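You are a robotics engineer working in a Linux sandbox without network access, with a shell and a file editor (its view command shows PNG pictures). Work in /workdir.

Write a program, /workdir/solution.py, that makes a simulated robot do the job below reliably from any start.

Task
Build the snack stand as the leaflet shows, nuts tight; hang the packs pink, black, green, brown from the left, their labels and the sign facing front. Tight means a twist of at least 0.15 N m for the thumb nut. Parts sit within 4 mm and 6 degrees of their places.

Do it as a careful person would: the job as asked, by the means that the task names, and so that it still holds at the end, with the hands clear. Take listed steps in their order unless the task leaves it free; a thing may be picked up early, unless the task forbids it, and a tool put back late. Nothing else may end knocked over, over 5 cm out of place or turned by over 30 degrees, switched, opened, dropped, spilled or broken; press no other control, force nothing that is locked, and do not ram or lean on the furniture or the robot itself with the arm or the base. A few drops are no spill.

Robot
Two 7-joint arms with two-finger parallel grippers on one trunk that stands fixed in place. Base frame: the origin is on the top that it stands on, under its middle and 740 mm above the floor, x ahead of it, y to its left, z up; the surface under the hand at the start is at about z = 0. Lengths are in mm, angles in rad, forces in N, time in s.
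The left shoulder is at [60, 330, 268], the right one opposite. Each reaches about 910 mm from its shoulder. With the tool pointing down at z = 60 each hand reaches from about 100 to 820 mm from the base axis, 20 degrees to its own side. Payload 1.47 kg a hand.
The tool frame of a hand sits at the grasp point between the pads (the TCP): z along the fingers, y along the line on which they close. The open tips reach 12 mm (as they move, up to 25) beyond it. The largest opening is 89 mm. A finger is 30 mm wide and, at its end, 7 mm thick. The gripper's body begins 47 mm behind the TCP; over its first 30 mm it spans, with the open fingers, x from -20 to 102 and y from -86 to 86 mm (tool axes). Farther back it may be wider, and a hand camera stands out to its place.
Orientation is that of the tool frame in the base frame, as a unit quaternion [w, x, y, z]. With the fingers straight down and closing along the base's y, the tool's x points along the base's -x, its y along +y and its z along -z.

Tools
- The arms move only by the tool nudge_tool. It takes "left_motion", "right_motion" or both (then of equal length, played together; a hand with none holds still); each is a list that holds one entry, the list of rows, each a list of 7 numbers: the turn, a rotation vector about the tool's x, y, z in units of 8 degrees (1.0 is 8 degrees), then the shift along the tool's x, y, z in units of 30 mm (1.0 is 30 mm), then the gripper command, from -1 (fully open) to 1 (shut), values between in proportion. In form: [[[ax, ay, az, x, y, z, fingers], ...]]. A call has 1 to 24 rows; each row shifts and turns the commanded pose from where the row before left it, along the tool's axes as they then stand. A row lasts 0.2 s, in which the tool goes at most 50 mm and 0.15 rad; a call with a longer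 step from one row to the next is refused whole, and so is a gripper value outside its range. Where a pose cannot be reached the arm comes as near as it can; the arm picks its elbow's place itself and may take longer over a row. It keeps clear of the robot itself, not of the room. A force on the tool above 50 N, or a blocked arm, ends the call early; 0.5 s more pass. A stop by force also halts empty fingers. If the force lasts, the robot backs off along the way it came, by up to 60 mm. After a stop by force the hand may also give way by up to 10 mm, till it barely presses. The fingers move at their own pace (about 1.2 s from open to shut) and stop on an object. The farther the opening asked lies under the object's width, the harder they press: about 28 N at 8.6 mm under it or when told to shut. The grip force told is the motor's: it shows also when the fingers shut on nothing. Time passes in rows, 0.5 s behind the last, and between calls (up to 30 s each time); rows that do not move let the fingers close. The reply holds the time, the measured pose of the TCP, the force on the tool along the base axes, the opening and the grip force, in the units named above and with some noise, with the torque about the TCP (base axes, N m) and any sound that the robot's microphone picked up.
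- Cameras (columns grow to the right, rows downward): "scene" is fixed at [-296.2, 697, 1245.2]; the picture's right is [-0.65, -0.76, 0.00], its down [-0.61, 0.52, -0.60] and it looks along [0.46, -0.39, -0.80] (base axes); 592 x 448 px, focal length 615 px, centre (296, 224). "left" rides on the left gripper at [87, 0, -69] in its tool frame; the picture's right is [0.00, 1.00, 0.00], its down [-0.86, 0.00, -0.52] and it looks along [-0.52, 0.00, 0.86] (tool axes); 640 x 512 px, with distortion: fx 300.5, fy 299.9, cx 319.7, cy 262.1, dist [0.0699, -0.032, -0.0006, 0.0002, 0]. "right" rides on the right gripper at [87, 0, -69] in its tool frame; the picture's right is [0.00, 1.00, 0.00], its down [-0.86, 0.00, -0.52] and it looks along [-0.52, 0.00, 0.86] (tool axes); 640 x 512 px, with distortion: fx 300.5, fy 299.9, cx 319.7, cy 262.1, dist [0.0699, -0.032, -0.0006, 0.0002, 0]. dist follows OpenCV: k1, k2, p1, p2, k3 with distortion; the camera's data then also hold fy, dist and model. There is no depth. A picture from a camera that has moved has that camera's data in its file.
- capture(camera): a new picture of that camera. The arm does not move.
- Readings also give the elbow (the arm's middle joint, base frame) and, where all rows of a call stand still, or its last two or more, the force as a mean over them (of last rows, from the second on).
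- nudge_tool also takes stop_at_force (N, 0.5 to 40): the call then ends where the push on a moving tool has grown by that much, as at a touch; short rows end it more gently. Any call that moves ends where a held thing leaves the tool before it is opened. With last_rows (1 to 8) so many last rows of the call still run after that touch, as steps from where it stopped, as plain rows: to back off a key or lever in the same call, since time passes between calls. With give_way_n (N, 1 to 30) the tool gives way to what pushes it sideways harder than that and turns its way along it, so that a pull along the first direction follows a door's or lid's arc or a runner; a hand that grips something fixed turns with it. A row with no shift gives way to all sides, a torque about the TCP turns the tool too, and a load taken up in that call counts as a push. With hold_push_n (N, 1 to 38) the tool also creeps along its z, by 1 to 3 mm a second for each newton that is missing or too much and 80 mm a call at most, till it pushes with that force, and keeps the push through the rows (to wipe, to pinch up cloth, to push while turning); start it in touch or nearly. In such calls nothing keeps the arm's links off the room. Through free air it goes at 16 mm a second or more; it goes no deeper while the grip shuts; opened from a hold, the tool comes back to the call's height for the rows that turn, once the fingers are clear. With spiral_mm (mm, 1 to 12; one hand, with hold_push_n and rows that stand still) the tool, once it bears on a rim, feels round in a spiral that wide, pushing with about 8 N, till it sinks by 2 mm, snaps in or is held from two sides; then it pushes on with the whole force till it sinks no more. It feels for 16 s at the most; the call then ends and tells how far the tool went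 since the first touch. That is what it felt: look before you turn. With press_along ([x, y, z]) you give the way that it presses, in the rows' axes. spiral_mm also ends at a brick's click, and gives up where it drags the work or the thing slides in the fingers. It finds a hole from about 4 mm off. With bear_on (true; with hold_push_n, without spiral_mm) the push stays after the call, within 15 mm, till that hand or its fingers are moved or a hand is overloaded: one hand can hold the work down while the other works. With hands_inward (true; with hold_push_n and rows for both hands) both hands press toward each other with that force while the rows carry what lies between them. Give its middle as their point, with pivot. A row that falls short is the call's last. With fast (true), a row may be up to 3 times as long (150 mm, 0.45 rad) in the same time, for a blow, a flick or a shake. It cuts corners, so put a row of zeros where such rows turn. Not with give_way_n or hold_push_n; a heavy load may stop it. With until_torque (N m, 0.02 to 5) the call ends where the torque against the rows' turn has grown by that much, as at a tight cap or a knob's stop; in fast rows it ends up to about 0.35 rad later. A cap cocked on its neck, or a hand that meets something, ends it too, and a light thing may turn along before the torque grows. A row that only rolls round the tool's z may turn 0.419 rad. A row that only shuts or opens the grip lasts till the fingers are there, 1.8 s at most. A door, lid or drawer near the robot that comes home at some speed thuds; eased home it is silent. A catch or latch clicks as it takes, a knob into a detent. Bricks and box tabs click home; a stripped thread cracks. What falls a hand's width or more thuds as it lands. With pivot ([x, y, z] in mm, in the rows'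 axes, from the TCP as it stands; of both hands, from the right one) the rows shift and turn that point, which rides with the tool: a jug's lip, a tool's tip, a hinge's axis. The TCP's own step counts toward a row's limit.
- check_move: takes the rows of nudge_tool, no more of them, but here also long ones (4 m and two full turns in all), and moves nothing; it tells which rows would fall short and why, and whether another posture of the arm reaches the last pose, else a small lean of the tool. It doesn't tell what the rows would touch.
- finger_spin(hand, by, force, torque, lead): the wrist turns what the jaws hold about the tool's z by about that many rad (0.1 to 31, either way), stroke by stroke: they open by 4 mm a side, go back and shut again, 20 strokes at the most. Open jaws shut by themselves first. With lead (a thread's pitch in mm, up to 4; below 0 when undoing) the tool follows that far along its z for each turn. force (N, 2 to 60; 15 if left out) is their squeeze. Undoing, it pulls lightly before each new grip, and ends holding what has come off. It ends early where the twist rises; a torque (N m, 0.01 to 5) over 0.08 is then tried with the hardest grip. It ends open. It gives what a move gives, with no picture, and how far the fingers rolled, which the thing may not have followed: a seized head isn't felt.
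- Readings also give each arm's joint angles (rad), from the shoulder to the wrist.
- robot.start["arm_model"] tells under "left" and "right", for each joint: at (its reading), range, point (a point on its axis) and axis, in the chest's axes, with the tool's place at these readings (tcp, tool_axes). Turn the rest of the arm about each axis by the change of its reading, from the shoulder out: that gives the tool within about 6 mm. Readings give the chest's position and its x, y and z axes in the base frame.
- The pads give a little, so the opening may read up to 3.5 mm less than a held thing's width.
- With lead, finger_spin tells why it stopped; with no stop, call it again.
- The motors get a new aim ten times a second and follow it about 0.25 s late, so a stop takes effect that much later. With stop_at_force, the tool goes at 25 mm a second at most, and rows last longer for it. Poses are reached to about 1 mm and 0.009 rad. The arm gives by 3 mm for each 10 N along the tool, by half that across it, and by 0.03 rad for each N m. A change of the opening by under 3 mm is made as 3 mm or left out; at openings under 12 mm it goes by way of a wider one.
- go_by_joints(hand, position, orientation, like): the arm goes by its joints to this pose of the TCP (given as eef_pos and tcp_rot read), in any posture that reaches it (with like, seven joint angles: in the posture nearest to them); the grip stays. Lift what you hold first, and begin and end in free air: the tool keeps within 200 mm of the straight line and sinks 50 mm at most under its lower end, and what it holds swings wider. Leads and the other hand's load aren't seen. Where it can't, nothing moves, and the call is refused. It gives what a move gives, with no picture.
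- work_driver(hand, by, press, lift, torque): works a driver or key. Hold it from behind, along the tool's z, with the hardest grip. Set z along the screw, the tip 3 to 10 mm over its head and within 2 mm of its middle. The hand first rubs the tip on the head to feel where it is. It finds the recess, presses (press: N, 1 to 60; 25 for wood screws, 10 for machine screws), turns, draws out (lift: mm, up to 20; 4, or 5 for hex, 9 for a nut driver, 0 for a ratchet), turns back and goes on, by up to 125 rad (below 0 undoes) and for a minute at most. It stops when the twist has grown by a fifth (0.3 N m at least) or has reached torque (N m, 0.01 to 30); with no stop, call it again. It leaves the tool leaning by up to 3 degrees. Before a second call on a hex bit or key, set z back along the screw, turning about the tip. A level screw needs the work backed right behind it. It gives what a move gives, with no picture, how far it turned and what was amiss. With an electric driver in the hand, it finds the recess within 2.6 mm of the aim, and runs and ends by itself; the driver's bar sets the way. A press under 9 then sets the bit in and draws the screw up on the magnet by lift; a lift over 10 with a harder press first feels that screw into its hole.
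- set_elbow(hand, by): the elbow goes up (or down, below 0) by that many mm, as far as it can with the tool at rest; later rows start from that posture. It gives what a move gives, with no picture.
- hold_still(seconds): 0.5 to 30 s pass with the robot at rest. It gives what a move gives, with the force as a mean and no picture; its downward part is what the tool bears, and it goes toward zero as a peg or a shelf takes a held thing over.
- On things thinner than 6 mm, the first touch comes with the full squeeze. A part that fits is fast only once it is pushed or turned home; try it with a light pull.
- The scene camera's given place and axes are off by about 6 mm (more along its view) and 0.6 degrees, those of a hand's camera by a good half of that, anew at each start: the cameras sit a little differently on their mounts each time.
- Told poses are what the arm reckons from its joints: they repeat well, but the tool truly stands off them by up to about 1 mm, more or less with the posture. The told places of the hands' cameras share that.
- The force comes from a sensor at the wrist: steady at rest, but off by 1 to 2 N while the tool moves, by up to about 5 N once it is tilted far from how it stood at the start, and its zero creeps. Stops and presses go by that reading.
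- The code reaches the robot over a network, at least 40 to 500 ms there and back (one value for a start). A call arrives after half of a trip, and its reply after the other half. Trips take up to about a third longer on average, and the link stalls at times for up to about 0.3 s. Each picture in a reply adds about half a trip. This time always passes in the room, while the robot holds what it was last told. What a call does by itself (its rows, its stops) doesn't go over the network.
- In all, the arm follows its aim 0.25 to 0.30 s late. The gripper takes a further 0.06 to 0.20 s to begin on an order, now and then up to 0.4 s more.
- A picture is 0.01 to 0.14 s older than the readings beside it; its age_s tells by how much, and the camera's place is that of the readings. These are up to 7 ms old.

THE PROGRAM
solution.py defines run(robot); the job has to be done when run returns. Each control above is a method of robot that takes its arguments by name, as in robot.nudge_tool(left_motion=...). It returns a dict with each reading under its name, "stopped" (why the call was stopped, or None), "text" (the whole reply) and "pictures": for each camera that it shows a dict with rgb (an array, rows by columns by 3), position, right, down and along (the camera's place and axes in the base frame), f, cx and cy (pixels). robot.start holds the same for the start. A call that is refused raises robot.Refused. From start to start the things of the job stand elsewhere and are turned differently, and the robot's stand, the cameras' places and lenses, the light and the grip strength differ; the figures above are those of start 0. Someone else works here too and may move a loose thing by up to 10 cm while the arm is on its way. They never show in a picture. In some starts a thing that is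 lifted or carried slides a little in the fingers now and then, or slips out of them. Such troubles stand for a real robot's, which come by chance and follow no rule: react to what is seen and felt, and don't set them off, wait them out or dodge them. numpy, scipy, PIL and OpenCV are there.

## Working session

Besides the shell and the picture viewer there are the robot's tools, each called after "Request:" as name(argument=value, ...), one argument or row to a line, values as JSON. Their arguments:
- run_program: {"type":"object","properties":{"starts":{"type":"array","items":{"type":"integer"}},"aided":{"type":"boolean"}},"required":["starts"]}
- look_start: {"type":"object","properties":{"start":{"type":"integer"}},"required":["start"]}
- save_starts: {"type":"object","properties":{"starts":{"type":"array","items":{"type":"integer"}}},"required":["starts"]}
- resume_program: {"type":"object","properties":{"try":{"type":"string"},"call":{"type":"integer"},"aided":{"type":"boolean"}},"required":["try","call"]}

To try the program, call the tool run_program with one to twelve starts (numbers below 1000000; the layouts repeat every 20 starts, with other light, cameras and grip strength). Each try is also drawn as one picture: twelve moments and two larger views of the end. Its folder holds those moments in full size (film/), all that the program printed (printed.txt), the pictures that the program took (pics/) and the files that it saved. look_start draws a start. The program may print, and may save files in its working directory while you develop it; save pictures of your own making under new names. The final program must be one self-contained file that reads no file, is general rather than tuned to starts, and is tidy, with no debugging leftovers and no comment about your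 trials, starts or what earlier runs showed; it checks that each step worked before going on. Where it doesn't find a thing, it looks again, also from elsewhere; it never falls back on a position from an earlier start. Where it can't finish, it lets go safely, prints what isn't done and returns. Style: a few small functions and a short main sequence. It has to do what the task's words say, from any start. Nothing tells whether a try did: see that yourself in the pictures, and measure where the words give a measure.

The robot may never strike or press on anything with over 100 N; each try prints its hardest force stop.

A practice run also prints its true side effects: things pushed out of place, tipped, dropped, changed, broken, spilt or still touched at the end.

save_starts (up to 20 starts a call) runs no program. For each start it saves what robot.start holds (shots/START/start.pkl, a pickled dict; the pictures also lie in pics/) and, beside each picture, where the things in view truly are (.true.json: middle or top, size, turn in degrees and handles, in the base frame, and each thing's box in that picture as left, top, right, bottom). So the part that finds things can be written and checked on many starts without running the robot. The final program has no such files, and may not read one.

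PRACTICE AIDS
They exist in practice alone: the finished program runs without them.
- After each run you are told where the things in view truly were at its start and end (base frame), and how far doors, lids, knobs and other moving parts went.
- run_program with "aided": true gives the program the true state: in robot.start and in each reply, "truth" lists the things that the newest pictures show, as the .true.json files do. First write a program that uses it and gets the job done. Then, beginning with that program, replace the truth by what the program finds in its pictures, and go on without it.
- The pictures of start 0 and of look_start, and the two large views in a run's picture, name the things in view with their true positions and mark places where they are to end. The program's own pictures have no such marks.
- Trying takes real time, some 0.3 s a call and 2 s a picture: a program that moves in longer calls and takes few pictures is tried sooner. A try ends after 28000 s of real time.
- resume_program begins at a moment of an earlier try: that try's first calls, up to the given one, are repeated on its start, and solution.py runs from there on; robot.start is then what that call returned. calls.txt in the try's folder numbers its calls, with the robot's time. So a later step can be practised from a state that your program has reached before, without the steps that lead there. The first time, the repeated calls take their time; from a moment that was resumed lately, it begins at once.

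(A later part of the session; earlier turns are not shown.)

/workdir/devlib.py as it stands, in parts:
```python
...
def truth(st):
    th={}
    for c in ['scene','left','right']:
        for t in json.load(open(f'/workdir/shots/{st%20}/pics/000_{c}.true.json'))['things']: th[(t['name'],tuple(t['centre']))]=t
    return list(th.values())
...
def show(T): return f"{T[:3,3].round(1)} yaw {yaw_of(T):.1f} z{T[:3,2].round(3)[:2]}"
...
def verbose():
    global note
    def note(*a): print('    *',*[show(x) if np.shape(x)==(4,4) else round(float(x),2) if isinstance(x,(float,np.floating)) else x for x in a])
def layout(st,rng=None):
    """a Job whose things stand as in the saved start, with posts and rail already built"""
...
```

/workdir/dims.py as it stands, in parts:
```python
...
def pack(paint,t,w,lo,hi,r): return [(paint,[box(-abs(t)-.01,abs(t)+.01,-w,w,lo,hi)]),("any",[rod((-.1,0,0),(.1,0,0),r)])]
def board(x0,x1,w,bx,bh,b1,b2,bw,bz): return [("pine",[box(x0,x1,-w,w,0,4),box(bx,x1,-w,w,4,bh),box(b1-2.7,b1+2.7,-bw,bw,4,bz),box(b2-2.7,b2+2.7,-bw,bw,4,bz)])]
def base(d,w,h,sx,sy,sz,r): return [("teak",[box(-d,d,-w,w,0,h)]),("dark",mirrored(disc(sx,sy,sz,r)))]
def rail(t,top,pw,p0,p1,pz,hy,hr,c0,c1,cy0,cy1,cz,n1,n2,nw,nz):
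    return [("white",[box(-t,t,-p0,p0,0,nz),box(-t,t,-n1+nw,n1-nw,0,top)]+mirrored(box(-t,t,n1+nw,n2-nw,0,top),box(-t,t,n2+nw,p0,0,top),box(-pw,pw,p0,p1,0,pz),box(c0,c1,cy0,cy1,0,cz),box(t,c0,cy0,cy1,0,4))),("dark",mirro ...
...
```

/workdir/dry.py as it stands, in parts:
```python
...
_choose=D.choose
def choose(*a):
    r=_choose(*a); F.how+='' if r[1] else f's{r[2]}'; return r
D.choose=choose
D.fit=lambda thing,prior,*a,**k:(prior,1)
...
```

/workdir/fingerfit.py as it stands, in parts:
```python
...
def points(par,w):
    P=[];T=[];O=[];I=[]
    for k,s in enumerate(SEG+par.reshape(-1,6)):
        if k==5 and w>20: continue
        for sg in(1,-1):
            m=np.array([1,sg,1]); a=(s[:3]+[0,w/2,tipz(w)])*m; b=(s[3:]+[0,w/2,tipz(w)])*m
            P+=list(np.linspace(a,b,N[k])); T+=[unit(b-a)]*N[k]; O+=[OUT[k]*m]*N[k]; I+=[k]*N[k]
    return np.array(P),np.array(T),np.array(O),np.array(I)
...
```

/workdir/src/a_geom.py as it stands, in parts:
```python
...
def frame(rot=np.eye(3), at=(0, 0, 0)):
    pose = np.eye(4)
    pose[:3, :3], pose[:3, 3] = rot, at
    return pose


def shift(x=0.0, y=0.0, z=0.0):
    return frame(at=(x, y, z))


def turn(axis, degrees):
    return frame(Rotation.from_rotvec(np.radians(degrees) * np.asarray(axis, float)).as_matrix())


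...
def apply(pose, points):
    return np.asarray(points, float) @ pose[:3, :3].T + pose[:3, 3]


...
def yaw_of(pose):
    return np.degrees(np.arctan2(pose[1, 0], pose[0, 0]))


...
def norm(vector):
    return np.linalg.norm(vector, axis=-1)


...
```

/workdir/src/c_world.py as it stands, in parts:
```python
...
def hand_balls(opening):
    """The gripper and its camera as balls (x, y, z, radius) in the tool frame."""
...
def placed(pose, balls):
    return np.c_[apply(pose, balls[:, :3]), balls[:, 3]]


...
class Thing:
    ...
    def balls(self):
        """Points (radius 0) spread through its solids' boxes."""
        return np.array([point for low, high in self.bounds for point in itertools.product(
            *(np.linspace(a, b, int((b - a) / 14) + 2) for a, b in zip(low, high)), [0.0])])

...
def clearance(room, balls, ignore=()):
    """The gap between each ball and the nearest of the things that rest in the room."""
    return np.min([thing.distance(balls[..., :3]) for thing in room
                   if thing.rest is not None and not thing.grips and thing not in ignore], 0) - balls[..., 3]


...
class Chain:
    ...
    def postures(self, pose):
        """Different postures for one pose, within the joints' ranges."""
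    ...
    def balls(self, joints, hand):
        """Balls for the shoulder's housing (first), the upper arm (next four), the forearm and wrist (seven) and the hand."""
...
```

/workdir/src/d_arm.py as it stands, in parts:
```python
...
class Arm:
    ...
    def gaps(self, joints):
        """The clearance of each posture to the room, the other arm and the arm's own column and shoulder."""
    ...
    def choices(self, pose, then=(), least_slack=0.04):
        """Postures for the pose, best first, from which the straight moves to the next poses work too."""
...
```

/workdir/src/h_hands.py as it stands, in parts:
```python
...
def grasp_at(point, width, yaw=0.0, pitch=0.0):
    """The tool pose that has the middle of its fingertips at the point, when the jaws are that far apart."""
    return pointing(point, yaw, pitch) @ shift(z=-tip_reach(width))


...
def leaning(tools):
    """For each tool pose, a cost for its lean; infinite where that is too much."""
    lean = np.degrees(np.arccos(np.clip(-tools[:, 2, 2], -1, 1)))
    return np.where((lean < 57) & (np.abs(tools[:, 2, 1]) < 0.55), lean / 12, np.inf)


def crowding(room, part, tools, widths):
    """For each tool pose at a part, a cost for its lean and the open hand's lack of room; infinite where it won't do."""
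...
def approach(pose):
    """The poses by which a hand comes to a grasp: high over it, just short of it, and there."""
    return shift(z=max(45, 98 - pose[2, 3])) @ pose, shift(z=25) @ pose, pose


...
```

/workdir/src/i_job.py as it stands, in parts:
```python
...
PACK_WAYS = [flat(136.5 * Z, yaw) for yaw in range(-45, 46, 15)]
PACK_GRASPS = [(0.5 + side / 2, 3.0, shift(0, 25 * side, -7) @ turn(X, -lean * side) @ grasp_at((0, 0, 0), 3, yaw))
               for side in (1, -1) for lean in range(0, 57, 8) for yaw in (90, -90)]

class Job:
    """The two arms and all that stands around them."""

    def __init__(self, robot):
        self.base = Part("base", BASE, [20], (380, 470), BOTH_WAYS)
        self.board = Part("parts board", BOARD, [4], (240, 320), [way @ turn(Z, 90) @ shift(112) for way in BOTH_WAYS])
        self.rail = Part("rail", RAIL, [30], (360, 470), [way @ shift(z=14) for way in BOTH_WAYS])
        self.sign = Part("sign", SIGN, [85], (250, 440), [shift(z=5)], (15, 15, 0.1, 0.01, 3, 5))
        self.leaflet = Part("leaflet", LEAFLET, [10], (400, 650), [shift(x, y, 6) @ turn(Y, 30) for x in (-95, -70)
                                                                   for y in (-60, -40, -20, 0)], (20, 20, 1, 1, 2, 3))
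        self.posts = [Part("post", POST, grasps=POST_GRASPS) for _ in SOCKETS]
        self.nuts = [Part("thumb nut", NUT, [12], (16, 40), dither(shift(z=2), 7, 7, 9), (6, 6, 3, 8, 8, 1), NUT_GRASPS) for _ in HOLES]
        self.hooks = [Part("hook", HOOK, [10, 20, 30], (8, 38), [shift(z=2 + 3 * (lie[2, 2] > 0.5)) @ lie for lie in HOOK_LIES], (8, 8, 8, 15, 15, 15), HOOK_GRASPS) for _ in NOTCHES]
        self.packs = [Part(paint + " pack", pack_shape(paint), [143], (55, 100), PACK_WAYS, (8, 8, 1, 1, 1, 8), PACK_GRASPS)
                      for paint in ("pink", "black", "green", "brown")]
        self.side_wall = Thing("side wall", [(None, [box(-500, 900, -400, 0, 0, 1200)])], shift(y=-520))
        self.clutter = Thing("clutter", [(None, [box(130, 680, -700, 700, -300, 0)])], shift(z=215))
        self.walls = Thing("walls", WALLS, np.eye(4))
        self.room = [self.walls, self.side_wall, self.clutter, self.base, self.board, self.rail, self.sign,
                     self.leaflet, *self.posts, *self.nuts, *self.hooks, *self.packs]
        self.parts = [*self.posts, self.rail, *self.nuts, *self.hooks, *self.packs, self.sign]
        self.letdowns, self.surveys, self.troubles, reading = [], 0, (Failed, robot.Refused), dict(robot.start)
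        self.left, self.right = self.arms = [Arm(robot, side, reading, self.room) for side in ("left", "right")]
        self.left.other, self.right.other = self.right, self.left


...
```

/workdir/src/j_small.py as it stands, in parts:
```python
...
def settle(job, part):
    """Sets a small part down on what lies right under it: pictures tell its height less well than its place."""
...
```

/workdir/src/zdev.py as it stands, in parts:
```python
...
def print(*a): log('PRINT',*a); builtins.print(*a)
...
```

```bash
cd /workdir && diff tmp/src_w7a/d_arm.py src/d_arm.py; diff tmp/src_w7a/c_world.py src/c_world.py; diff tmp/src_w7a/h_hands.py src/h_hands.py; diff tmp/src_w7a/j_small.py src/j_small.py; ls runs | tail -15
```

```text
76c76
<         """The clearance of each posture to the room, the other arm and the arm's own column."""
---
>         """The clearance of each posture to the room, the other arm and the arm's own column and shoulder."""
82,83c82,84
<         gaps = clearance(self.room, balls).min(1)
<         for mine, theirs in ((balls, np.vstack([other, far]) + (0, 0, 0, 15)), (balls[:, 8:], own)):
---
>         housing = norm(balls[:, 9:, :3] - balls[:, :1, :3]) - balls[:, 9:, 3] - balls[:, :1, 3]
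>         gaps = np.minimum(clearance(self.room, balls).min(1), housing.min(1))
>         for mine, theirs in ((balls, np.vstack([other, far]) + (0, 0, 0, 15)), (balls[:, 9:], own)):
50a51,56
> def lid(solid):
>     """The top of a box."""
>     low, high = solid.corners.min(0), solid.corners.max(0)
>     return box(low[0], high[0], low[1], high[1], high[2], high[2] + 0.1)
> 
> 
195c201
<         """Balls for the upper arm (first four), the forearm and wrist (next seven) and the hand."""
---
>         """Balls for the shoulder's housing (first), the upper arm (next four), the forearm and wrist (seven) and the hand."""
199c205,206
<         links = [(shoulder + (top - shoulder) * part, 58) for part in (0.35, 0.65, 0.9)] + [(elbow, 68)]
---
>         links = [(shoulder - 75 * np.sign(self.points[0, 1]) * axes[:, 1], 58)]
>         links += [(shoulder + (top - shoulder) * part, 58) for part in (0.35, 0.65, 0.9)] + [(elbow, 68)]
82a83
>             part.misses.append(rest[-1])
108,109c108,109
< def set_nut(job, nut, post):
<     """Sets a nut on a post's stud, down to where the thread begins."""
---
> def set_nut(job, nut, hole):
>     """Sets a nut on the stud in a hole of the rail, down to where the thread begins."""
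112,114c112,118
<         fetch(job, nut, job.nuts, [post.rest @ shift(z=186) @ turn(Z, yaw) for yaw in range(0, 360, 20)], [np.eye(4)])
<     post.check(offer(nut, nut.goal), (1.5, 1.5, 0.1, 0.7, 0.7, 0.1))
<     seat = enter(nut, dither(flat(apply(post.rest, (0, 0, 186)), yaw_of(nut.goal)), 0.9, 0.9), 7)
---
>         fetch(job, nut, job.nuts, [job.rail.rest @ hole @ flat(14 * Z, yaw) for yaw in range(0, 360, 20)], [np.eye(4)])
>     pictures = offer(nut, nut.goal)
>     job.rail.check(pictures, STANDING)
>     post, score = fit(Thing("post", [("any", [STUD])]), job.rail.rest @ hole @ shift(z=-172), pictures,
>                   (0.5, 0.5, 0.1, 0.01, 0.01, 0.01), reaches=(4, 2.5, 2), spacing=1.5)
>     note("stud", score, untwist(inv(job.rail.rest @ hole @ shift(z=-172)) @ post))
>     seat = enter(nut, dither(flat(apply(post, (0, 0, 186)), yaw_of(nut.goal)), 0.9, 0.9), 7)
171,172c175,177
< THREADING = ((-62, 0, 14), (-50, 0, 14), (-39, 0, 8), (-25, 0, 8))
< HANGING = np.array([-25, 0, 2.7])
---
> HOVERING = np.array([-84, 0, 59])
> THREADING = ((-62, 0, 14), (-50, 0, 14), (-39, 0, 8), (-25.5, 0, 8))
> HANGING = np.array([-25.5, 0, 2.7])
175c180
< def set_pack(job, pack, hook):
---
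> def set_pack(job, pack, hook, notch):
180c185
<     arm = job.right
---
>     arm, hook.rest = job.right, job.rail.rest @ notch
183c188
<         if not (plan := plan_grasp(arm, pack, [at(HANGING)], lead=shift(-62))):
---
>         if not (plan := plan_grasp(arm, pack, [at(HANGING)], lead=frame(at=HOVERING - HANGING - 45 * Z))):
187c192
<     bring(pack, [at(THREADING[0]) @ shift(-22)], shift(60))
---
>     bring(pack, [at(HOVERING)], *(frame(at=point - HOVERING) for point in (THREADING[0], HANGING)))
192c197
<     hook.check(regard(arm, pack, pictures), (0.7, 1, 0.5, 1, 2, 3))
---
>     hook.check(regard(arm, pack, pictures), (2, 1, 0.5, 1, 2, 3))
196,197c201
<         carry(pack, at(THREADING[-1]))
<         for point in THREADING[-2::-1]:
---
>         for point in (*THREADING[::-1], HOVERING):
029_start129
029_start130
029_start133
030_start14
031_start129
032_start141
032_start142
032_start143
032_start146
032_start147
032_start148
032_start149
032_start151
032_start152
032_start154
```

```bash
cd /workdir && cat > tmp/diag1.py <<'EOF'
import devlib as D
from devlib import *
job=layout(10,np.random.default_rng(1))
for p in job.posts+[job.rail]: p.fitted=True
for h,n in zip(job.hooks,NOTCHES): h.rest=job.rail.rest@n
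arm=job.right; pack=job.packs[1]; job.packs[0].rest=job.hooks[0].rest@shift(-25,0,2.7)
at=lambda pt: frame(job.rail.rest[:3,:3],apply(job.hooks[1].rest,pt))
for cost,w,g in pack.grasps[::2]:
    T=at(HANGING)@g
    b=placed(T,hand_balls(w+SPARE))
    print(T[:3,2].round(2),[(t.name,round(clearance([t],b).min(),1),hand_balls(w+SPARE)[clearance([t],b).argmin()].round()) for t in job.room if t.rest is not None and t is not pack and clearance([t],b).min()<3])
print(arm.width)
EOF
OMP_NUM_THREADS=1 ./py tmp/diag1.py; grep -n "step 12" -A14 runs/032_start149/log.txt | cut -c1-250 | head -40
```

```text
[ 0.  0. -1.] [('rail', np.float64(2.6), array([ -7., -16.,   9.,   4.]))]
[-0.01 -0.14 -0.99] [('rail', np.float64(2.6), array([ -7., -16.,   9.,   4.]))]
[-0.02 -0.27 -0.96] [('rail', np.float64(2.6), array([ -7., -16.,   9.,   4.]))]
[-0.03 -0.41 -0.91] [('rail', np.float64(0.6), array([ -8., -18., -21.,   9.]))]
[-0.04 -0.53 -0.85] [('rail', np.float64(-2.8), array([ -8., -18., -21.,   9.]))]
[-0.04 -0.64 -0.77] [('rail', np.float64(-4.9), array([ -8., -18., -21.,   9.])), ('hook', np.float64(1.0), array([ -8., -32., -37.,   9.]))]
[-0.05 -0.74 -0.67] [('rail', np.float64(-8.8), array([ -8., -26., -29.,   9.])), ('hook', np.float64(-7.4), array([ -8., -32., -37.,   9.]))]
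[-0.06 -0.83 -0.56] [('rail', np.float64(-11.9), array([ -8., -26., -29.,   9.])), ('post', np.float64(-3.1), array([-44., -10., -92.,  17.])), ('hook', np.float64(-9.3), array([ -8., -32., -37.,   9.]))]
[ 0.  0. -1.] [('rail', np.float64(2.6), array([ -7., -16.,   9.,   4.]))]
[ 0.01  0.14 -0.99] [('rail', np.float64(2.6), array([ -7., -16.,   9.,   4.]))]
[ 0.02  0.27 -0.96] [('rail', np.float64(2.6), array([ -7., -16.,   9.,   4.]))]
[ 0.03  0.41 -0.91] [('rail', np.float64(0.6), array([  8., -18., -21.,   9.]))]
[ 0.04  0.53 -0.85] [('rail', np.float64(-2.8), array([  8., -18., -21.,   9.])), ('hook', np.float64(-5.5), array([ 93.,  -4., -80.,  21.]))]
[ 0.04  0.64 -0.77] [('rail', np.float64(-4.9), array([  8., -18., -21.,   9.])), ('hook', np.float64(1.0), array([  8., -32., -37.,   9.])), ('hook', np.float64(-11.1), array([ 93.,   4., -80.,  21.]))]
[ 0.05  0.74 -0.67] [('rail', np.float64(-8.8), array([  8., -26., -29.,   9.])), ('hook', np.float64(-7.4), array([  8., -32., -37.,   9.])), ('hook', np.float64(-9.5), array([ 93.,   4., -80.,  21.]))]
[ 0.06  0.83 -0.56] [('rail', np.float64(-11.9), array([  8., -26., -29.,   9.])), ('hook', np.float64(-9.3), array([  8., -32., -37.,   9.])), ('hook', np.float64(-7.6), array([  68.,    0., -100.,   12.]))]
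88.8
587:-- step 12 set_pack
588-  #412 l go_by t1017.1 p[160.8 329.3 600. ] y-120.0 z[0.002 0.001] w14.0/0 F[-0.2  0.4 -0.1] M[-0.06 -0.04  0.02] [-0.  -0.6  0.   1.3  0.   2.4  1. ]   
589-  #413 r nudge1 t1018.5 p[243.9  78.2 258.9] y-90.7 z[-0.023  0.006] w20.0/0 F[ 0.5  0.1 -0.4] M[-0.02  0.09  0.01]    
590-  #414 r go_by t1020.8 p[ 315.4 -240.6  270.2] y-94.0 z[-0.111  0.147] w20.0/0 F[ 0.5  0.  -0.2] M[0.   0.09 0.02] [ 0.1 -0.7  0.1  2.5  0.2  1.4 -1.4]   
591-  #415 r go_by t1022.8 p[ 202.  -374.3  197.2] y-98.8 z[0.068 0.269] w20.0/0 F[1.  0.1 0.2] M[-0.03  0.15  0.04] [-0.9 -1.2  0.1  2.9  0.4  1.6 -2.3]   
592-  #416 picture 416r
593-    * black pack check [ 207.9 -343.   135.6] y-9.0 z[0.002 0.002] 0.89 [ 0.213 -0.029 -0.01  -0.199  1.42   0.112]
594-  #417 r nudge4 t1024.6 p[ 202.4 -374.3  177.2] y-99.1 z[0.047 0.269] w20.0/0 F[ 0.6  0.1 -0.2] M[-0.01  0.1   0.03]  {'stop_at_force': 6}  
595-  #418 r nudge9 t1027.1 p[ 202.9 -374.5  151.8] y-99.2 z[0.046 0.27 ] w20.0/0 F[ 0.8  0.  -0.2] M[0.01 0.11 0.03]  {'stop_at_force': 6}  
596-  #419 r nudge1 t1028.6 p[ 202.9 -374.5  151.7] y-99.2 z[0.046 0.27 ] w2.0/24 F[ 0.8  0.  -0.1] M[0.01 0.14 0.03]    
597-  #420 r nudge17 t1032.7 p[ 203.3 -374.1  316.5] y-99.2 z[0.046 0.27 ] w2.0/24 F[ 0.7  0.  -0.5] M[-0.01  0.11  0.02]    
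598-  #421 r go_by t1036.2 p[ 202.7 -374.9  616.7] y-99.0 z[0.044 0.272] w2.0/24 F[ 0.9  0.1 -0.8] M[-0.02  0.15  0.04] [-0.8 -0.4 -0.   1.2  0.4  2.5 -1.9]   
599-  #422 r go_by t1039.0 p[272.4 -40.8 384.5] y-95.2 z[0.013 0.251] w2.0/24 F[ 0.7  0.3 -0.4] M[-0.05  0.12  0.03] [ 0.8 -0.6  0.   2.2  0.2  1.3 -0.7]   
600-  #423 r go_by t1040.3 p[175.6  18.  371.1] y-92.7 z[0.015 0.263] w2.0/24 F[ 0.7  0.1 -0.4] M[-0.01  0.11  0.03] [ 1.1 -0.6  0.   2.2  0.1  1.2 -0.4]   
601-  #424 r go_by t1041.4 p[182.1 -12.1 333.9] y-91.3 z[0.003 0.272] w2.0/24 F[0.6 0.1 0. ] M[-0.05  0.1   0.03] [ 1.1 -0.7 -0.   2.4  0.1  1.2 -0.4]   
```

```bash
cd /workdir && cat > tmp/diag1.py <<'EOF'
import devlib as D
from devlib import *
job=layout(10,np.random.default_rng(1))
for p in job.posts+[job.rail]: p.fitted=True
for h,n in zip(job.hooks,NOTCHES): h.rest=job.rail.rest@n
arm=job.right; pack=job.packs[1]; job.packs[0].rest=job.hooks[0].rest@shift(-25,0,2.7)
arm.reading['right_grip_width']=14
at=lambda pt: frame(job.rail.rest[:3,:3],apply(job.hooks[1].rest,pt))
for cost,w,g in pack.grasps:
    tool=pack.rest@g
    c=crowding(job.room,pack,tool[None],[w])[0]; e=crowding(job.room,pack,(at(HANGING)@g)[None],[w])[0]
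    if not np.isfinite(c+e): continue
    out=[]
    for T in (tool, at(HANGING)@g, at(HANGING)@frame(at=HOVERING - HANGING - 45 * Z)@g):
        q=arm.chain.postures(approach(T)[0]); 
        if len(q):
            b=arm.chain.balls(q,arm.balls()); h=(norm(b[:,9:,:3]-b[:,:1,:3])-b[:,9:,3]-b[:,:1,3]).min(1)
        out.append((len(q),len(arm.choices(approach(T)[0])),len(arm.choices(approach(T)[0],approach(T)[1:],0.06)),len(arm.choices(approach(T)[0],approach(T)[1:],0.0)),int(h.max()) if len(q) else None, int(arm.gaps(q).max()) if len(q) else None))
    print(round(cost,2),tool[:3,3].round(),tool[:3,2].round(2),tool[:3,0].round(1),round(c,1),out)
EOF
OMP_NUM_THREADS=1 ./py tmp/diag1.py
```

```text
1.0 [ 191. -318.  154.] [ 0.  0. -1.] [-0.2 -1.  -0. ] 0.0 [(16, 0, 0, 0, 82, -3), (18, 17, 17, 18, 348, 10), (10, 10, 9, 10, 294, 42)]
1.0 [ 191. -318.  154.] [-0. -0. -1.] [ 0.2  1.  -0. ] 0.0 [(15, 0, 0, 0, 83, -3), (10, 10, 10, 10, 374, 10), (15, 15, 15, 15, 367, 42)]
1.0 [ 191. -315.  154.] [-0.03 -0.14 -0.99] [-0.2 -1.   0.1] 0.7 [(17, 0, 0, 0, 89, 0), (18, 17, 17, 17, 364, 12), (19, 18, 15, 19, 339, 42)]
1.0 [ 191. -315.  154.] [-0.03 -0.14 -0.99] [ 0.2  1.  -0.1] 0.7 [(18, 0, 0, 0, 89, 1), (11, 11, 11, 11, 412, 12), (12, 12, 12, 12, 400, 42)]
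1.0 [ 192. -312.  153.] [-0.05 -0.27 -0.96] [-0.2 -0.9  0.3] 1.3 [(18, 7, 0, 7, 94, 4), (18, 14, 13, 14, 381, 14), (11, 9, 7, 9, 367, 42)]
0.0 [ 181. -368.  154.] [ 0.  0. -1.] [-0.2 -1.  -0. ] 0.0 [(13, 0, 0, 0, 80, -10), (16, 16, 15, 16, 291, 10), (12, 11, 10, 11, 284, 42)]
0.0 [ 181. -368.  154.] [-0. -0. -1.] [ 0.2  1.  -0. ] 0.0 [(13, 0, 0, 0, 81, -10), (11, 11, 11, 11, 337, 10), (12, 12, 12, 12, 331, 42)]
0.0 [ 181. -371.  154.] [ 0.03  0.14 -0.99] [-0.2 -1.  -0.1] 0.7 [(20, 0, 0, 0, 83, -8), (14, 14, 13, 14, 288, 12), (14, 14, 13, 14, 268, 42)]
0.0 [ 181. -371.  154.] [ 0.03  0.14 -0.99] [0.2 1.  0.1] 0.7 [(17, 0, 0, 0, 79, -8), (14, 14, 14, 14, 306, 12), (13, 13, 13, 13, 299, 42)]
0.0 [ 180. -374.  153.] [ 0.05  0.27 -0.96] [-0.2 -0.9 -0.3] 1.3 [(15, 0, 0, 0, 85, -5), (15, 14, 14, 15, 276, 14), (15, 15, 15, 15, 255, 42)]
0.0 [ 180. -374.  153.] [ 0.05  0.27 -0.96] [0.2 0.9 0.3] 1.3 [(18, 0, 0, 0, 80, -5), (13, 13, 13, 13, 275, 14), (16, 16, 16, 16, 267, 42)]
```

```bash
cd /workdir && cat > tmp/diag2.py <<'EOF'
import devlib as D
from devlib import *
for st in range(20):
    job=layout(st,np.random.default_rng(1)); s=job.right.chain.points[0]
    print(st,s[:2].round(),[(p.name[:3],*p.rest[:2,3].round().astype(int).tolist(),int(yaw_of(p.rest)),int(norm(p.rest[:2,3]-s[:2]))) for p in sorted([p for p in job.packs if p.rest is not None],key=lambda p:p.rest[0,3])][:2], 'nuts r',[int(norm(p.rest[:2,3]-job.left.chain.points[0][:2])) for p in job.nuts if p.rest is not None])
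print(job.right.chain.limits)
EOF
OMP_NUM_THREADS=1 ./py tmp/diag2.py; ls runs; grep -h -i "REFUSED\|short" runs/0[12]*/log.txt | cut -c1-250 | sort | uniq | head -40
```

```text
0 [  60. -330.] [('bla', 201, -335, 5, 140), ('bro', 264, -329, 5, 203)] nuts r [118, 187]
1 [  60. -330.] [('bla', 184, -375, -9, 132), ('bro', 245, -386, -9, 193)] nuts r [133, 160]
2 [  60. -330.] [('bla', 226, -500, 2, 237), ('bro', 289, -498, 2, 283)] nuts r [277, 256]
3 [  60. -330.] [('bla', 221, -400, 13, 175), ('bro', 282, -386, 13, 229)] nuts r [182, 208]
4 [  60. -330.] [('bla', 252, -387, 1, 200), ('bro', 314, -387, 1, 260)] nuts r [179, 216]
5 [  60. -330.] [('bla', 211, -348, 5, 151), ('bro', 274, -343, 5, 214)] nuts r [127, 130]
6 [  60. -330.] [('bla', 205, -333, -8, 144), ('bro', 267, -342, -8, 207)] nuts r [203, 137]
7 [  60. -330.] [('bla', 210, -341, -4, 150), ('bro', 272, -346, -4, 212)] nuts r [135, 144]
8 [  60. -330.] [('bla', 205, -441, 3, 182), ('bro', 267, -438, 3, 233)] nuts r [150, 214]
9 [  60. -330.] [('bla', 207, -344, -9, 147), ('bro', 269, -354, -9, 210)] nuts r [143, 182]
10 [  60. -330.] [('bla', 186, -343, -10, 126), ('bro', 247, -355, -10, 188)] nuts r [110, 134]
11 [  60. -330.] [('bla', 210, -377, -8, 157), ('bro', 272, -386, -8, 219)] nuts r [132]
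12 [  60. -330.] [('bla', 227, -317, -5, 167), ('bro', 290, -322, -5, 230)] nuts r [193, 193]
13 [  60. -330.] [('bla', 213, -336, -1, 152), ('bro', 276, -338, -1, 215)] nuts r [104, 140]
14 [  60. -330.] [('bla', 188, -388, -13, 140), ('bro', 249, -404, -13, 203)] nuts r [127, 152]
15 [  60. -330.] [('bla', 211, -343, 6, 151), ('bro', 273, -337, 6, 213)] nuts r [153, 167]
16 [  60. -330.] [('bla', 261, -456, 7, 237), ('bro', 323, -448, 7, 288)] nuts r [187, 245]
17 [  60. -330.] [('bla', 241, -380, -7, 187), ('bro', 303, -387, -7, 249)] nuts r [153, 198]
18 [  60. -330.] [('bro', 249, -452, -15, 224), ('pin', 308, -467, -15, 283)] nuts r [316, 189]
19 [  60. -330.] [('bla', 236, -305, 8, 177), ('bro', 298, -297, 8, 240)] nuts r [185, 178]
[[-3.05  3.05]
 [-2.02  2.06]
 [-3.05  3.05]
 [ 0.75  3.1 ]
 [-3.05  3.05]
 [-1.66  3.11]
 [-3.05  3.05]]
002_start1
003_start12
004_start5
005_start10
005_start7
006_start10
006_start12
006_start5
006_start7
007_start12
008_start12
009_start100
009_start101
009_start102
009_start103
009_start104
009_start105
009_start107
009_start108
009_start109
009_start111
009_start114
009_start117
010_start105
011_start105
012_start100
012_start101
012_start102
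012_start103
012_start104
012_start109
012_start114
012_start117
013_start14
014_start112
015_start112
016_start112
017_start112
018_start112
019_start112
020_start112
021_start112
022_start112
023_start112
024_start112
025_start112
026_start112
027_start112
028_start112
029_start120
029_start124
029_start125
029_start129
029_start130
029_start133
030_start14
031_start129
032_start141
032_start142
032_start143
032_start146
032_start147
032_start148
032_start149
032_start151
032_start152
032_start154
   REFUSED go_by_joints [ 187. -181.  130.] [ 0.07 -1.34  0.81  3.01  0.81  1.43 -0.46] it found no way there; nothing moved
   REFUSED go_by_joints [ 187. -182.  129.] [ 0.05 -1.36  0.82  3.01  0.83  1.45 -0.28] it found no way there; nothing moved
   REFUSED go_by_joints [ 187. -184.  127.] [ 0.02 -1.39  0.85  3.01  0.86  1.48  0.08] it found no way there; nothing moved
   REFUSED go_by_joints [ 200. -200.  100.] [ 0.17 -1.16  0.76  3.09  0.75  1.19 -2.93] it found no way there; nothing moved
   REFUSED go_by_joints [ 200. -200.  100.] [ 0.3  -1.07  0.61  3.11  0.6   1.1  -2.82] it found no way there; nothing moved
   REFUSED go_by_joints [ 200. -200.  100.] [-0.27 -1.75  1.13  3.02  1.15  1.8   2.98] it found no way there; nothing moved
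   REFUSED go_by_joints [ 218. -412.  303.] [-0.97 -1.47  0.01  2.79  0.35  1.57  2.22] it found no way there; nothing moved
   REFUSED go_by_joints [-198.  400.   84.] [-3.59 -0.67  0.6   3.06  1.25  0.81  0.57] it found no way there; nothing moved
   REFUSED go_by_joints [-57. 362. 165.] [-2.1  -1.79 -0.53  3.05 -0.55  1.87 -1.28] it found no way there; nothing moved
   REFUSED go_by_joints [-61. 363. 209.] [-2.82 -1.21 -0.18  2.87 -0.04  1.65  2.71] it found no way there; nothing moved
   REFUSED go_by_joints [-62. 363. 157.] [-2.64 -1.57 -0.21  3.12 -0.21  1.6   1.98] it found no way there; nothing moved
   REFUSED go_by_joints [-79. 368. 266.] [-3.39 -1.94  0.27  2.93  0.32  1.71  0.81] it found no way there; nothing moved
   REFUSED go_by_joints [-98. 373. 221.] [-2.66 -1.25 -0.15  2.87 -0.14  1.51  2.94] it found no way there; nothing moved
   REFUSED go_by_joints [-99. 373.  74.] [-3.53 -0.59  0.15  3.06  0.56  1.1   2.92] it found no way there; nothing moved
   REFUSED go_by_joints [130. 330. 500.] [ 0.48 -1.02 -0.07  1.88 -0.07  2.28  1.45] it found no way there; nothing moved
   REFUSED go_by_joints [130. 330. 500.] [ 0.77 -1.04 -0.1   1.88 -0.11  2.3   1.69] it found no way there; nothing moved
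   REFUSED go_by_joints [130. 330. 500.] [ 1.   -1.06 -0.12  1.87 -0.14  2.32  1.89] it found no way there; nothing moved
   REFUSED go_by_joints [173. 379. 160.] [ 0.1  -1.17 -0.14  3.   -0.28  1.58 -0.49] it found no way there; nothing moved
   REFUSED go_by_joints [174. 378. 160.] [-0.11 -1.17  0.06  3.01 -0.13  1.54 -0.65] it found no way there; nothing moved
   REFUSED go_by_joints [174. 380. 157.] [-0.02 -1.15 -0.03  3.01 -0.21  1.54 -0.59] it found no way there; nothing moved
   REFUSED go_by_joints [175. 377. 161.] [-0.18 -1.2   0.16  3.02 -0.07  1.53 -0.77] it found no way there; nothing moved
   REFUSED go_by_joints [176. 378. 157.] [ 0.16 -1.18 -0.11  3.02 -0.3   1.57 -0.61] it found no way there; nothing moved
   REFUSED go_by_joints [176. 378. 157.] [ 0.41 -1.23 -0.33  3.   -0.45  1.66 -0.41] it found no way there; nothing moved
   REFUSED go_by_joints [176. 378. 157.] [-0.07 -1.19  0.12  3.03 -0.13  1.52 -0.8 ] it found no way there; nothing moved
   REFUSED go_by_joints [176. 378. 157.] [-0.08 -1.19  0.12  3.03 -0.13  1.52 -0.81] it found no way there; nothing moved
   REFUSED go_by_joints [176. 378. 157.] [-0.32 -1.25  0.36  3.03  0.06  1.51 -1.03] it found no way there; nothing moved
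   REFUSED go_by_joints [185. 293. 120.] [-0.2  -0.54  0.32  2.85 -2.92 -0.82 -1.65] it found no way there; nothing moved
   REFUSED go_by_joints [185. 293. 120.] [-0.46 -0.6   0.48  2.86 -2.79 -0.86 -1.86] it found no way there; nothing moved
   REFUSED go_by_joints [185. 293. 120.] [-0.49 -0.61  0.49  2.87 -2.77 -0.86 -1.89] it found no way there; nothing moved
   REFUSED go_by_joints [185. 293. 120.] [-0.72 -0.71  0.62  2.89 -2.65 -0.93 -2.11] it found no way there; nothing moved
   REFUSED go_by_joints [185. 293. 120.] [-0.77 -0.74  0.65  2.89 -2.62 -0.94 -2.16] it found no way there; nothing moved
   REFUSED go_by_joints [185. 294. 163.] [ 1.19 -0.94 -0.62  2.83  2.71 -1.08 -0.62] it found no way there; nothing moved
   REFUSED go_by_joints [185. 294. 163.] [-0.64 -0.68  0.33  2.82 -2.74 -1.07 -2.16] it found no way there; nothing moved
   REFUSED go_by_joints [185. 294. 163.] [-0.67 -0.69  0.35  2.82 -2.73 -1.08 -2.19] it found no way there; nothing moved
   REFUSED go_by_joints [185. 294. 163.] [-0.9  -0.76  0.48  2.84 -2.64 -1.14 -2.37] it found no way there; nothing moved
   REFUSED go_by_joints [185. 294. 163.] [-0.95 -0.78  0.5   2.85 -2.62 -1.16 -2.41] it found no way there; nothing moved
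   REFUSED go_by_joints [200. 264. 134.] [-0.49 -0.63  0.43  2.86 -2.64 -0.91 -1.93] it found no way there; nothing moved
   REFUSED go_by_joints [200. 264. 134.] [-0.51 -0.64  0.44  2.86 -2.63 -0.91 -1.95] it found no way there; nothing moved
   REFUSED go_by_joints [204. 264. 135.] [-0.65 -0.7   0.51  2.87 -2.56 -0.95 -2.08] it found no way there; nothing moved
```

```bash
cd /workdir && cp -r src tmp/src_w8a && cat tmp/ed.py && python3 - <<'EOF'
import re
s=open('/workdir/src/i_job.py').read()
old=s[s.index("PACK_GRASPS ="):s.index("class Job:")]
new='''PACK_GRASPS = [(0.5 + side / 2 + (7 - depth) / 2, 3.0, shift(0, 25 * side, -depth) @ turn(X, -lean * side) @ grasp_at((0, 0, 0), 3, yaw))
               for side in (1, -1) for lean in range(0, 41, 5) for yaw in (90, -90) for depth in (7, 3, -1)]


'''
open('/workdir/src/i_job.py','w').write(s.replace(old,new))
EOF
sed -i 's/for cost,w,g in pack.grasps:/for cost,w,g in pack.grasps:\n    if abs((pack.rest@g)[2,2])>0.97: continue/' tmp/diag1.py; OMP_NUM_THREADS=1 ./py tmp/diag1.py
```

```text
import sys
def sub(f,a,b,n=1):
    p='/workdir/src/'+f; s=open(p).read()
    assert s.count(a)>=1,(f,a[:60]); assert n==0 or s.count(a)==n,(f,a[:60],s.count(a))
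    open(p,'w').write(s.replace(a,b))
def between(f,start,end,b):
    p='/workdir/src/'+f; s=open(p).read(); i=s.index(start); j=s.index(end,i) if end else len(s)
    open(p,'w').write(s[:i]+b+s[j:])
1.0 [ 192. -312.  153.] [-0.05 -0.25 -0.97] [-0.2 -0.9  0.3] 1.2 [(20, 8, 0, 8, 94, 4), (19, 17, 14, 16, 379, 14), (13, 13, 10, 12, 365, 42)]
3.0 [ 192. -312.  157.] [-0.05 -0.25 -0.97] [-0.2 -0.9  0.3] 1.2 [(20, 8, 0, 8, 93, 3), (19, 17, 14, 16, 380, 17), (12, 12, 9, 11, 366, 42)]
5.0 [ 192. -312.  161.] [-0.05 -0.25 -0.97] [-0.2 -0.9  0.3] 1.2 [(19, 8, 5, 8, 92, 3), (19, 17, 14, 16, 380, 21), (12, 12, 9, 11, 366, 42)]
1.0 [ 192. -312.  153.] [-0.05 -0.25 -0.97] [ 0.2  0.9 -0.3] 1.2 [(15, 5, 0, 5, 95, 5), (13, 13, 13, 13, 425, 14), (12, 11, 11, 11, 418, 35)]
3.0 [ 192. -312.  157.] [-0.05 -0.25 -0.97] [ 0.2  0.9 -0.3] 1.2 [(12, 4, 0, 4, 94, 6), (13, 13, 13, 13, 426, 17), (11, 10, 10, 10, 419, 37)]
5.0 [ 192. -312.  161.] [-0.05 -0.25 -0.97] [ 0.2  0.9 -0.3] 1.2 [(13, 4, 2, 4, 94, 6), (13, 13, 13, 13, 427, 21), (11, 10, 10, 10, 419, 38)]
1.0 [ 192. -310.  153.] [-0.07 -0.34 -0.94] [-0.2 -0.9  0.3] 1.7 [(14, 6, 6, 6, 94, 7), (18, 13, 11, 13, 389, 13), (15, 11, 7, 9, 376, 42)]
3.0 [ 192. -310.  157.] [-0.07 -0.34 -0.94] [-0.2 -0.9  0.3] 1.7 [(14, 5, 5, 5, 93, 7), (19, 14, 12, 14, 390, 16), (15, 11, 8, 10, 377, 42)]
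5.0 [ 192. -310.  161.] [-0.07 -0.34 -0.94] [-0.2 -0.9  0.3] 1.7 [(15, 5, 5, 5, 93, 7), (18, 13, 11, 13, 391, 19), (15, 11, 8, 10, 378, 42)]
3.0 [ 193. -308.  156.] [-0.08 -0.41 -0.91] [-0.2 -0.9  0.4] 2.1 [(14, 7, 7, 7, 98, 10), (19, 12, 12, 12, 399, 15), (15, 7, 6, 7, 386, 42)]
5.0 [ 193. -308.  160.] [-0.08 -0.41 -0.91] [-0.2 -0.9  0.4] 2.1 [(14, 7, 7, 7, 98, 10), (20, 13, 13, 13, 399, 18), (15, 7, 6, 7, 387, 42)]
3.0 [ 193. -306.  155.] [-0.1  -0.49 -0.87] [-0.2 -0.9  0.5] 2.5 [(18, 12, 12, 12, 100, 15), (23, 13, 10, 14, 408, 14), (18, 7, 6, 8, 395, 42)]
5.0 [ 193. -306.  159.] [-0.1  -0.49 -0.87] [-0.2 -0.9  0.5] 2.5 [(18, 11, 11, 11, 99, 14), (23, 13, 10, 14, 408, 17), (19, 7, 6, 8, 396, 42)]
5.0 [ 193. -305.  158.] [-0.11 -0.56 -0.82] [-0.2 -0.8  0.6] 2.9 [(15, 10, 10, 10, 102, 19), (18, 9, 8, 9, 417, 16), (16, 6, 6, 7, 405, 40)]
0.0 [ 180. -374.  153.] [ 0.05  0.25 -0.97] [-0.2 -0.9 -0.3] 1.2 [(17, 0, 0, 0, 85, -5), (14, 14, 14, 14, 278, 14), (15, 15, 15, 15, 256, 42)]
2.0 [ 180. -374.  157.] [ 0.05  0.25 -0.97] [-0.2 -0.9 -0.3] 1.2 [(17, 0, 0, 0, 84, -5), (15, 15, 15, 15, 278, 17), (13, 13, 13, 13, 257, 42)]
4.0 [ 180. -374.  161.] [ 0.05  0.25 -0.97] [-0.2 -0.9 -0.3] 1.2 [(16, 0, 0, 0, 84, -4), (15, 15, 15, 15, 278, 21), (13, 13, 13, 13, 257, 42)]
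0.0 [ 180. -374.  153.] [ 0.05  0.25 -0.97] [0.2 0.9 0.3] 1.2 [(20, 0, 0, 0, 80, -5), (15, 15, 15, 15, 279, 14), (16, 16, 16, 16, 271, 42)]
2.0 [ 180. -374.  157.] [ 0.05  0.25 -0.97] [0.2 0.9 0.3] 1.2 [(20, 0, 0, 0, 79, -5), (14, 14, 14, 14, 281, 17), (17, 17, 17, 17, 273, 42)]
4.0 [ 180. -374.  161.] [ 0.05  0.25 -0.97] [0.2 0.9 0.3] 1.2 [(19, 0, 0, 0, 79, -4), (13, 13, 13, 13, 283, 21), (17, 17, 17, 17, 275, 42)]
0.0 [ 180. -376.  153.] [ 0.07  0.34 -0.94] [-0.2 -0.9 -0.3] 1.7 [(17, 0, 0, 0, 87, -3), (15, 13, 13, 13, 262, 13), (15, 14, 14, 14, 249, 42)]
2.0 [ 180. -376.  157.] [ 0.07  0.34 -0.94] [-0.2 -0.9 -0.3] 1.7 [(16, 0, 0, 0, 86, -2), (16, 14, 14, 14, 264, 16), (14, 12, 12, 12, 249, 42)]
4.0 [ 180. -376.  161.] [ 0.07  0.34 -0.94] [-0.2 -0.9 -0.3] 1.7 [(15, 0, 0, 0, 85, -2), (16, 14, 14, 14, 266, 19), (14, 12, 12, 12, 250, 42)]
0.0 [ 180. -376.  153.] [ 0.07  0.34 -0.94] [0.2 0.9 0.3] 1.7 [(19, 0, 0, 0, 81, -3), (18, 16, 16, 16, 262, 13), (16, 14, 14, 14, 253, 42)]
2.0 [ 180. -376.  157.] [ 0.07  0.34 -0.94] [0.2 0.9 0.3] 1.7 [(19, 0, 0, 0, 81, -2), (17, 15, 15, 15, 264, 16), (14, 12, 12, 12, 254, 42)]
4.0 [ 180. -376.  161.] [ 0.07  0.34 -0.94] [0.2 0.9 0.3] 1.7 [(19, 0, 0, 0, 81, -2), (18, 16, 16, 16, 265, 20), (17, 14, 14, 14, 256, 42)]
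2.0 [ 179. -378.  156.] [ 0.08  0.41 -0.91] [-0.2 -0.9 -0.4] 2.1 [(15, 0, 0, 0, 88, 0), (15, 13, 13, 13, 246, 15), (13, 9, 9, 9, 236, 42)]
4.0 [ 179. -378.  160.] [ 0.08  0.41 -0.91] [-0.2 -0.9 -0.4] 2.1 [(14, 0, 0, 0, 88, 0), (15, 13, 13, 13, 248, 19), (13, 8, 8, 8, 238, 42)]
2.0 [ 179. -378.  156.] [ 0.08  0.41 -0.91] [0.2 0.9 0.4] 2.1 [(15, 0, 0, 0, 83, 0), (17, 11, 11, 11, 246, 15), (19, 9, 9, 9, 236, 42)]
4.0 [ 179. -378.  160.] [ 0.08  0.41 -0.91] [0.2 0.9 0.4] 2.1 [(15, 0, 0, 0, 83, 0), (17, 12, 12, 12, 246, 18), (18, 9, 9, 9, 238, 42)]
4.0 [ 179. -380.  159.] [ 0.1   0.49 -0.87] [-0.2 -0.9 -0.5] 2.5 [(15, 0, 0, 0, 90, 2), (13, 8, 8, 8, 230, 17), (13, 6, 6, 6, 219, 42)]
2.0 [ 179. -380.  155.] [ 0.1   0.49 -0.87] [0.2 0.9 0.5] 2.5 [(21, 0, 0, 0, 86, 2), (19, 12, 12, 12, 229, 14), (21, 9, 9, 9, 217, 42)]
4.0 [ 179. -380.  159.] [ 0.1   0.49 -0.87] [0.2 0.9 0.5] 2.5 [(21, 0, 0, 0, 86, 2), (19, 13, 13, 13, 230, 17), (19, 8, 8, 8, 219, 42)]
4.0 [ 179. -381.  158.] [ 0.11  0.56 -0.82] [0.2 0.8 0.6] 2.9 [(17, 0, 0, 0, 89, 0), (20, 13, 13, 13, 212, 16), (19, 9, 9, 9, 199, 42)]
```

```bash
cd /workdir && cat > tmp/diag3.py <<'EOF'
import sys; sys.argv=['dry','7,8,9,10','0','9']
import devlib as D
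D.verbose()
src=open('/workdir/dry.py').read()
src=src.replace("def choose(*a):\n","def choose(*a):\n    print('choose',[(show(p.rest)) for p in a[1]])\n")
exec(src)
EOF
OMP_NUM_THREADS=1 ./py tmp/diag3.py 2>&1 | grep -v "enter\|re-based" | cut -c1-260
```

```text
choose ['[277.  376.8  10.7] yaw -3.0 z[0. 0.]', '[344.9 364.3   4. ] yaw -17.8 z[0. 0.]']
    * plan seat 0 14.6 [277.  376.8  49.7] yaw 87.0 z[-0. -0.] [266.2 118.6 219.7] yaw 82.0 z[-0. -0.]
choose ['[355.3 255.1   7.3] yaw -175.7 z[-1.   -0.07]', '[392.6 302.3   4. ] yaw 51.9 z[0. 0.]']
    * plan lying 0 16.6 [331.3 253.4  27.8] yaw -175.7 z[0. 0.] [420.2 345.3  57.8] yaw 57.0 z[ 0. -0.]
choose ['[407.2 325.2  37.3] yaw 57.0 z[0.55 0.84]', '[392.6 302.3   4. ] yaw 51.9 z[0. 0.]']
    * plan upright 0 16.6 [425.8 353.9  60.3] yaw -123.0 z[-0.39 -0.59] [395.  327.6  64.3] yaw -153.0 z[0.63 0.32]
choose ['[415.5 338.   30. ] yaw 27.0 z[ 0. -0.]', '[392.6 302.3   4. ] yaw 51.9 z[0. 0.]']
    * plan seat 0 14.6 [415.5 338.   69. ] yaw 117.0 z[ 0. -0.] [254.3  33.5 219.7] yaw 82.0 z[-0. -0.]
choose ['[344.9 364.3   4. ] yaw -17.8 z[0. 0.]']
    * plan seat 0 14.6 [347.2 371.2  54. ] yaw 72.2 z[-0.08 -0.25] [243.3 -44.5 230.7] yaw 82.0 z[-0.04 -0.26]
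choose ['[392.6 302.3   4. ] yaw 51.9 z[0. 0.]']
choose ['[392.6 302.3   4. ] yaw 51.9 z[0. 0.]']
0 7:L0 3part slack0.06 8:s0s0L0 2part 9:L14 -2part 10:FAILED there is no room to grasp a hook 
    from [392. 302. 173.] [ 0.61 -0.59 -0.52  2.72 -0.41  0.83 -2.74] gap [42.] [] raised 5
    to [392. 302. 173.] z[ 0.15  0.   -0.99] postures 17 plain 17 choices 17 [ 0.61 -0.59 -0.52  2.72 -0.41  0.83 -2.74] [] raised 5 33s
choose ['[259.1 356.4   4. ] yaw -175.7 z[0. 0.]']
    * plan seat 0 14.6 [258.8 360.5  42.4] yaw -85.7 z[ 0.02 -0.26] [268.7  98.5 219.1] yaw 89.0 z[0.01 0.26]
choose ['[294.9 288.7  10.7] yaw -6.0 z[0. 0.]']
    * plan seat 0 14.6 [294.9 288.7  49.7] yaw 84.0 z[-0. -0.] [267.2  16.6 219.7] yaw 89.0 z[-0. -0.]
choose ['[403.5 342.8  12.3] yaw 51.9 z[ 0.79 -0.62]', '[369.8 279.9  10.7] yaw -8.0 z[0. 0.]']
    * plan seat 0 14.6 [369.8 279.9  49.7] yaw 82.0 z[-0. -0.] [265.7 -69.4 219.7] yaw 89.0 z[-0. -0.]
choose ['[403.5 342.8  12.3] yaw 51.9 z[ 0.79 -0.62]']
choose ['[403.5 342.8  12.3] yaw 51.9 z[ 0.79 -0.62]']
9 7:L15 1rail slack0.05 8:L0 2part slack0.04 9:L0 2part 10:FAILED there is no room to grasp a hook 
    from [415. 333. 166.] [ 0.81 -0.59 -0.81  2.65 -0.58  0.84 -2.71] gap [42.] [] raised 5
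    to [415. 333. 166.] z[ 0.15  0.   -0.99] postures 15 plain 14 choices 14 [ 0.81 -0.59 -0.81  2.65 -0.58  0.84 -2.71] [] raised 5 7s
```

```bash
cd /workdir && cat > tmp/diag4.py <<'EOF'
import devlib as D
from devlib import *
for st,k in ((0,3),(9,2)):
    job=layout(st,np.random.default_rng(1))
    for p in job.posts+[job.rail]: p.fitted=True
    for p,S in zip(job.posts,SOCKETS): p.rest=job.base.rest@S@shift(z=-30)
    h=job.hooks[k]; settle(job,h)
    for o in job.hooks:
        if o is not h: o.rest=None
    for o in job.nuts: o.rest=None
    print(st,'board',show(job.board.rest),'hook in board frame',show(inv(job.board.rest)@h.rest),'middle',apply(inv(job.board.rest),h.middle),'leaflet',show(inv(job.board.rest)@job.leaflet.rest))
    print('   overlap',clearance([job.board],placed(h.rest,h.balls())).min())
    costs, widths, grasps = map(np.array, zip(*h.grasps)); tools=h.rest@grasps
    ok=np.isfinite(leaning(tools)); c=crowding(job.room,h,tools[ok],widths[ok]); print('   lean ok',ok.sum(),'room ok',np.isfinite(c).sum())
    for t in job.room:
        if t.rest is not None and t is not h and t.name in('parts board','leaflet','walls'):
            print('     ',t.name,np.isfinite(crowding([t,h],h,tools[ok],widths[ok])).sum())
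    print([ (t['centre'],t['size'],t['yaw'],t['tilt']) for t in truth(st) if 'hook' in t['name']])
EOF
OMP_NUM_THREADS=1 ./py tmp/diag4.py 2>&1 | cut -c1-400
```

```text
0 board [415.5 338.    0. ] yaw -3.0 z[0. 0.] hook in board frame [-21.  -36.8   4. ] yaw 54.9 z[0. 0.] middle [-21.03 -36.84  19.3 ] leaflet [58.9 23.1  6. ] yaw 3.0 z[0.5  0.03]
   overlap -9.649999618530273
   lean ok 2110 room ok 0
      walls 2106
      parts board 0
      leaflet 1868
[([255.0, 378.0, 27.0], [17.0, 60.0, 31.0], -93.0, 0), ([340.0, 254.0, 30.0], [17.0, 60.0, 31.0], -175.0, 90), ([324.0, 371.0, 20.0], [17.0, 60.0, 31.0], -159.0, 0), ([379.0, 285.0, 20.0], [17.0, 60.0, 31.0], 2.0, 0)]
9 board [438.5 306.    0. ] yaw -6.0 z[0. 0.] hook in board frame [-38.6  32.9  12.3] yaw 57.9 z[ 0.85 -0.53] middle [-25.65  24.77  12.3 ] leaflet [57.6 26.2  6. ] yaw 6.0 z[0.5  0.05]
   overlap -9.399999618530273
   lean ok 536 room ok 0
      walls 376
      parts board 0
      leaflet 328
[([281.0, 358.0, 20.0], [17.0, 60.0, 31.0], 28.0, 0), ([273.0, 291.0, 27.0], [17.0, 60.0, 31.0], -96.0, 0), ([402.0, 316.0, 13.0], [17.0, 60.0, 31.0], -109.0, 90), ([348.0, 283.0, 26.0], [17.0, 60.0, 31.0], -98.0, 1)]
```

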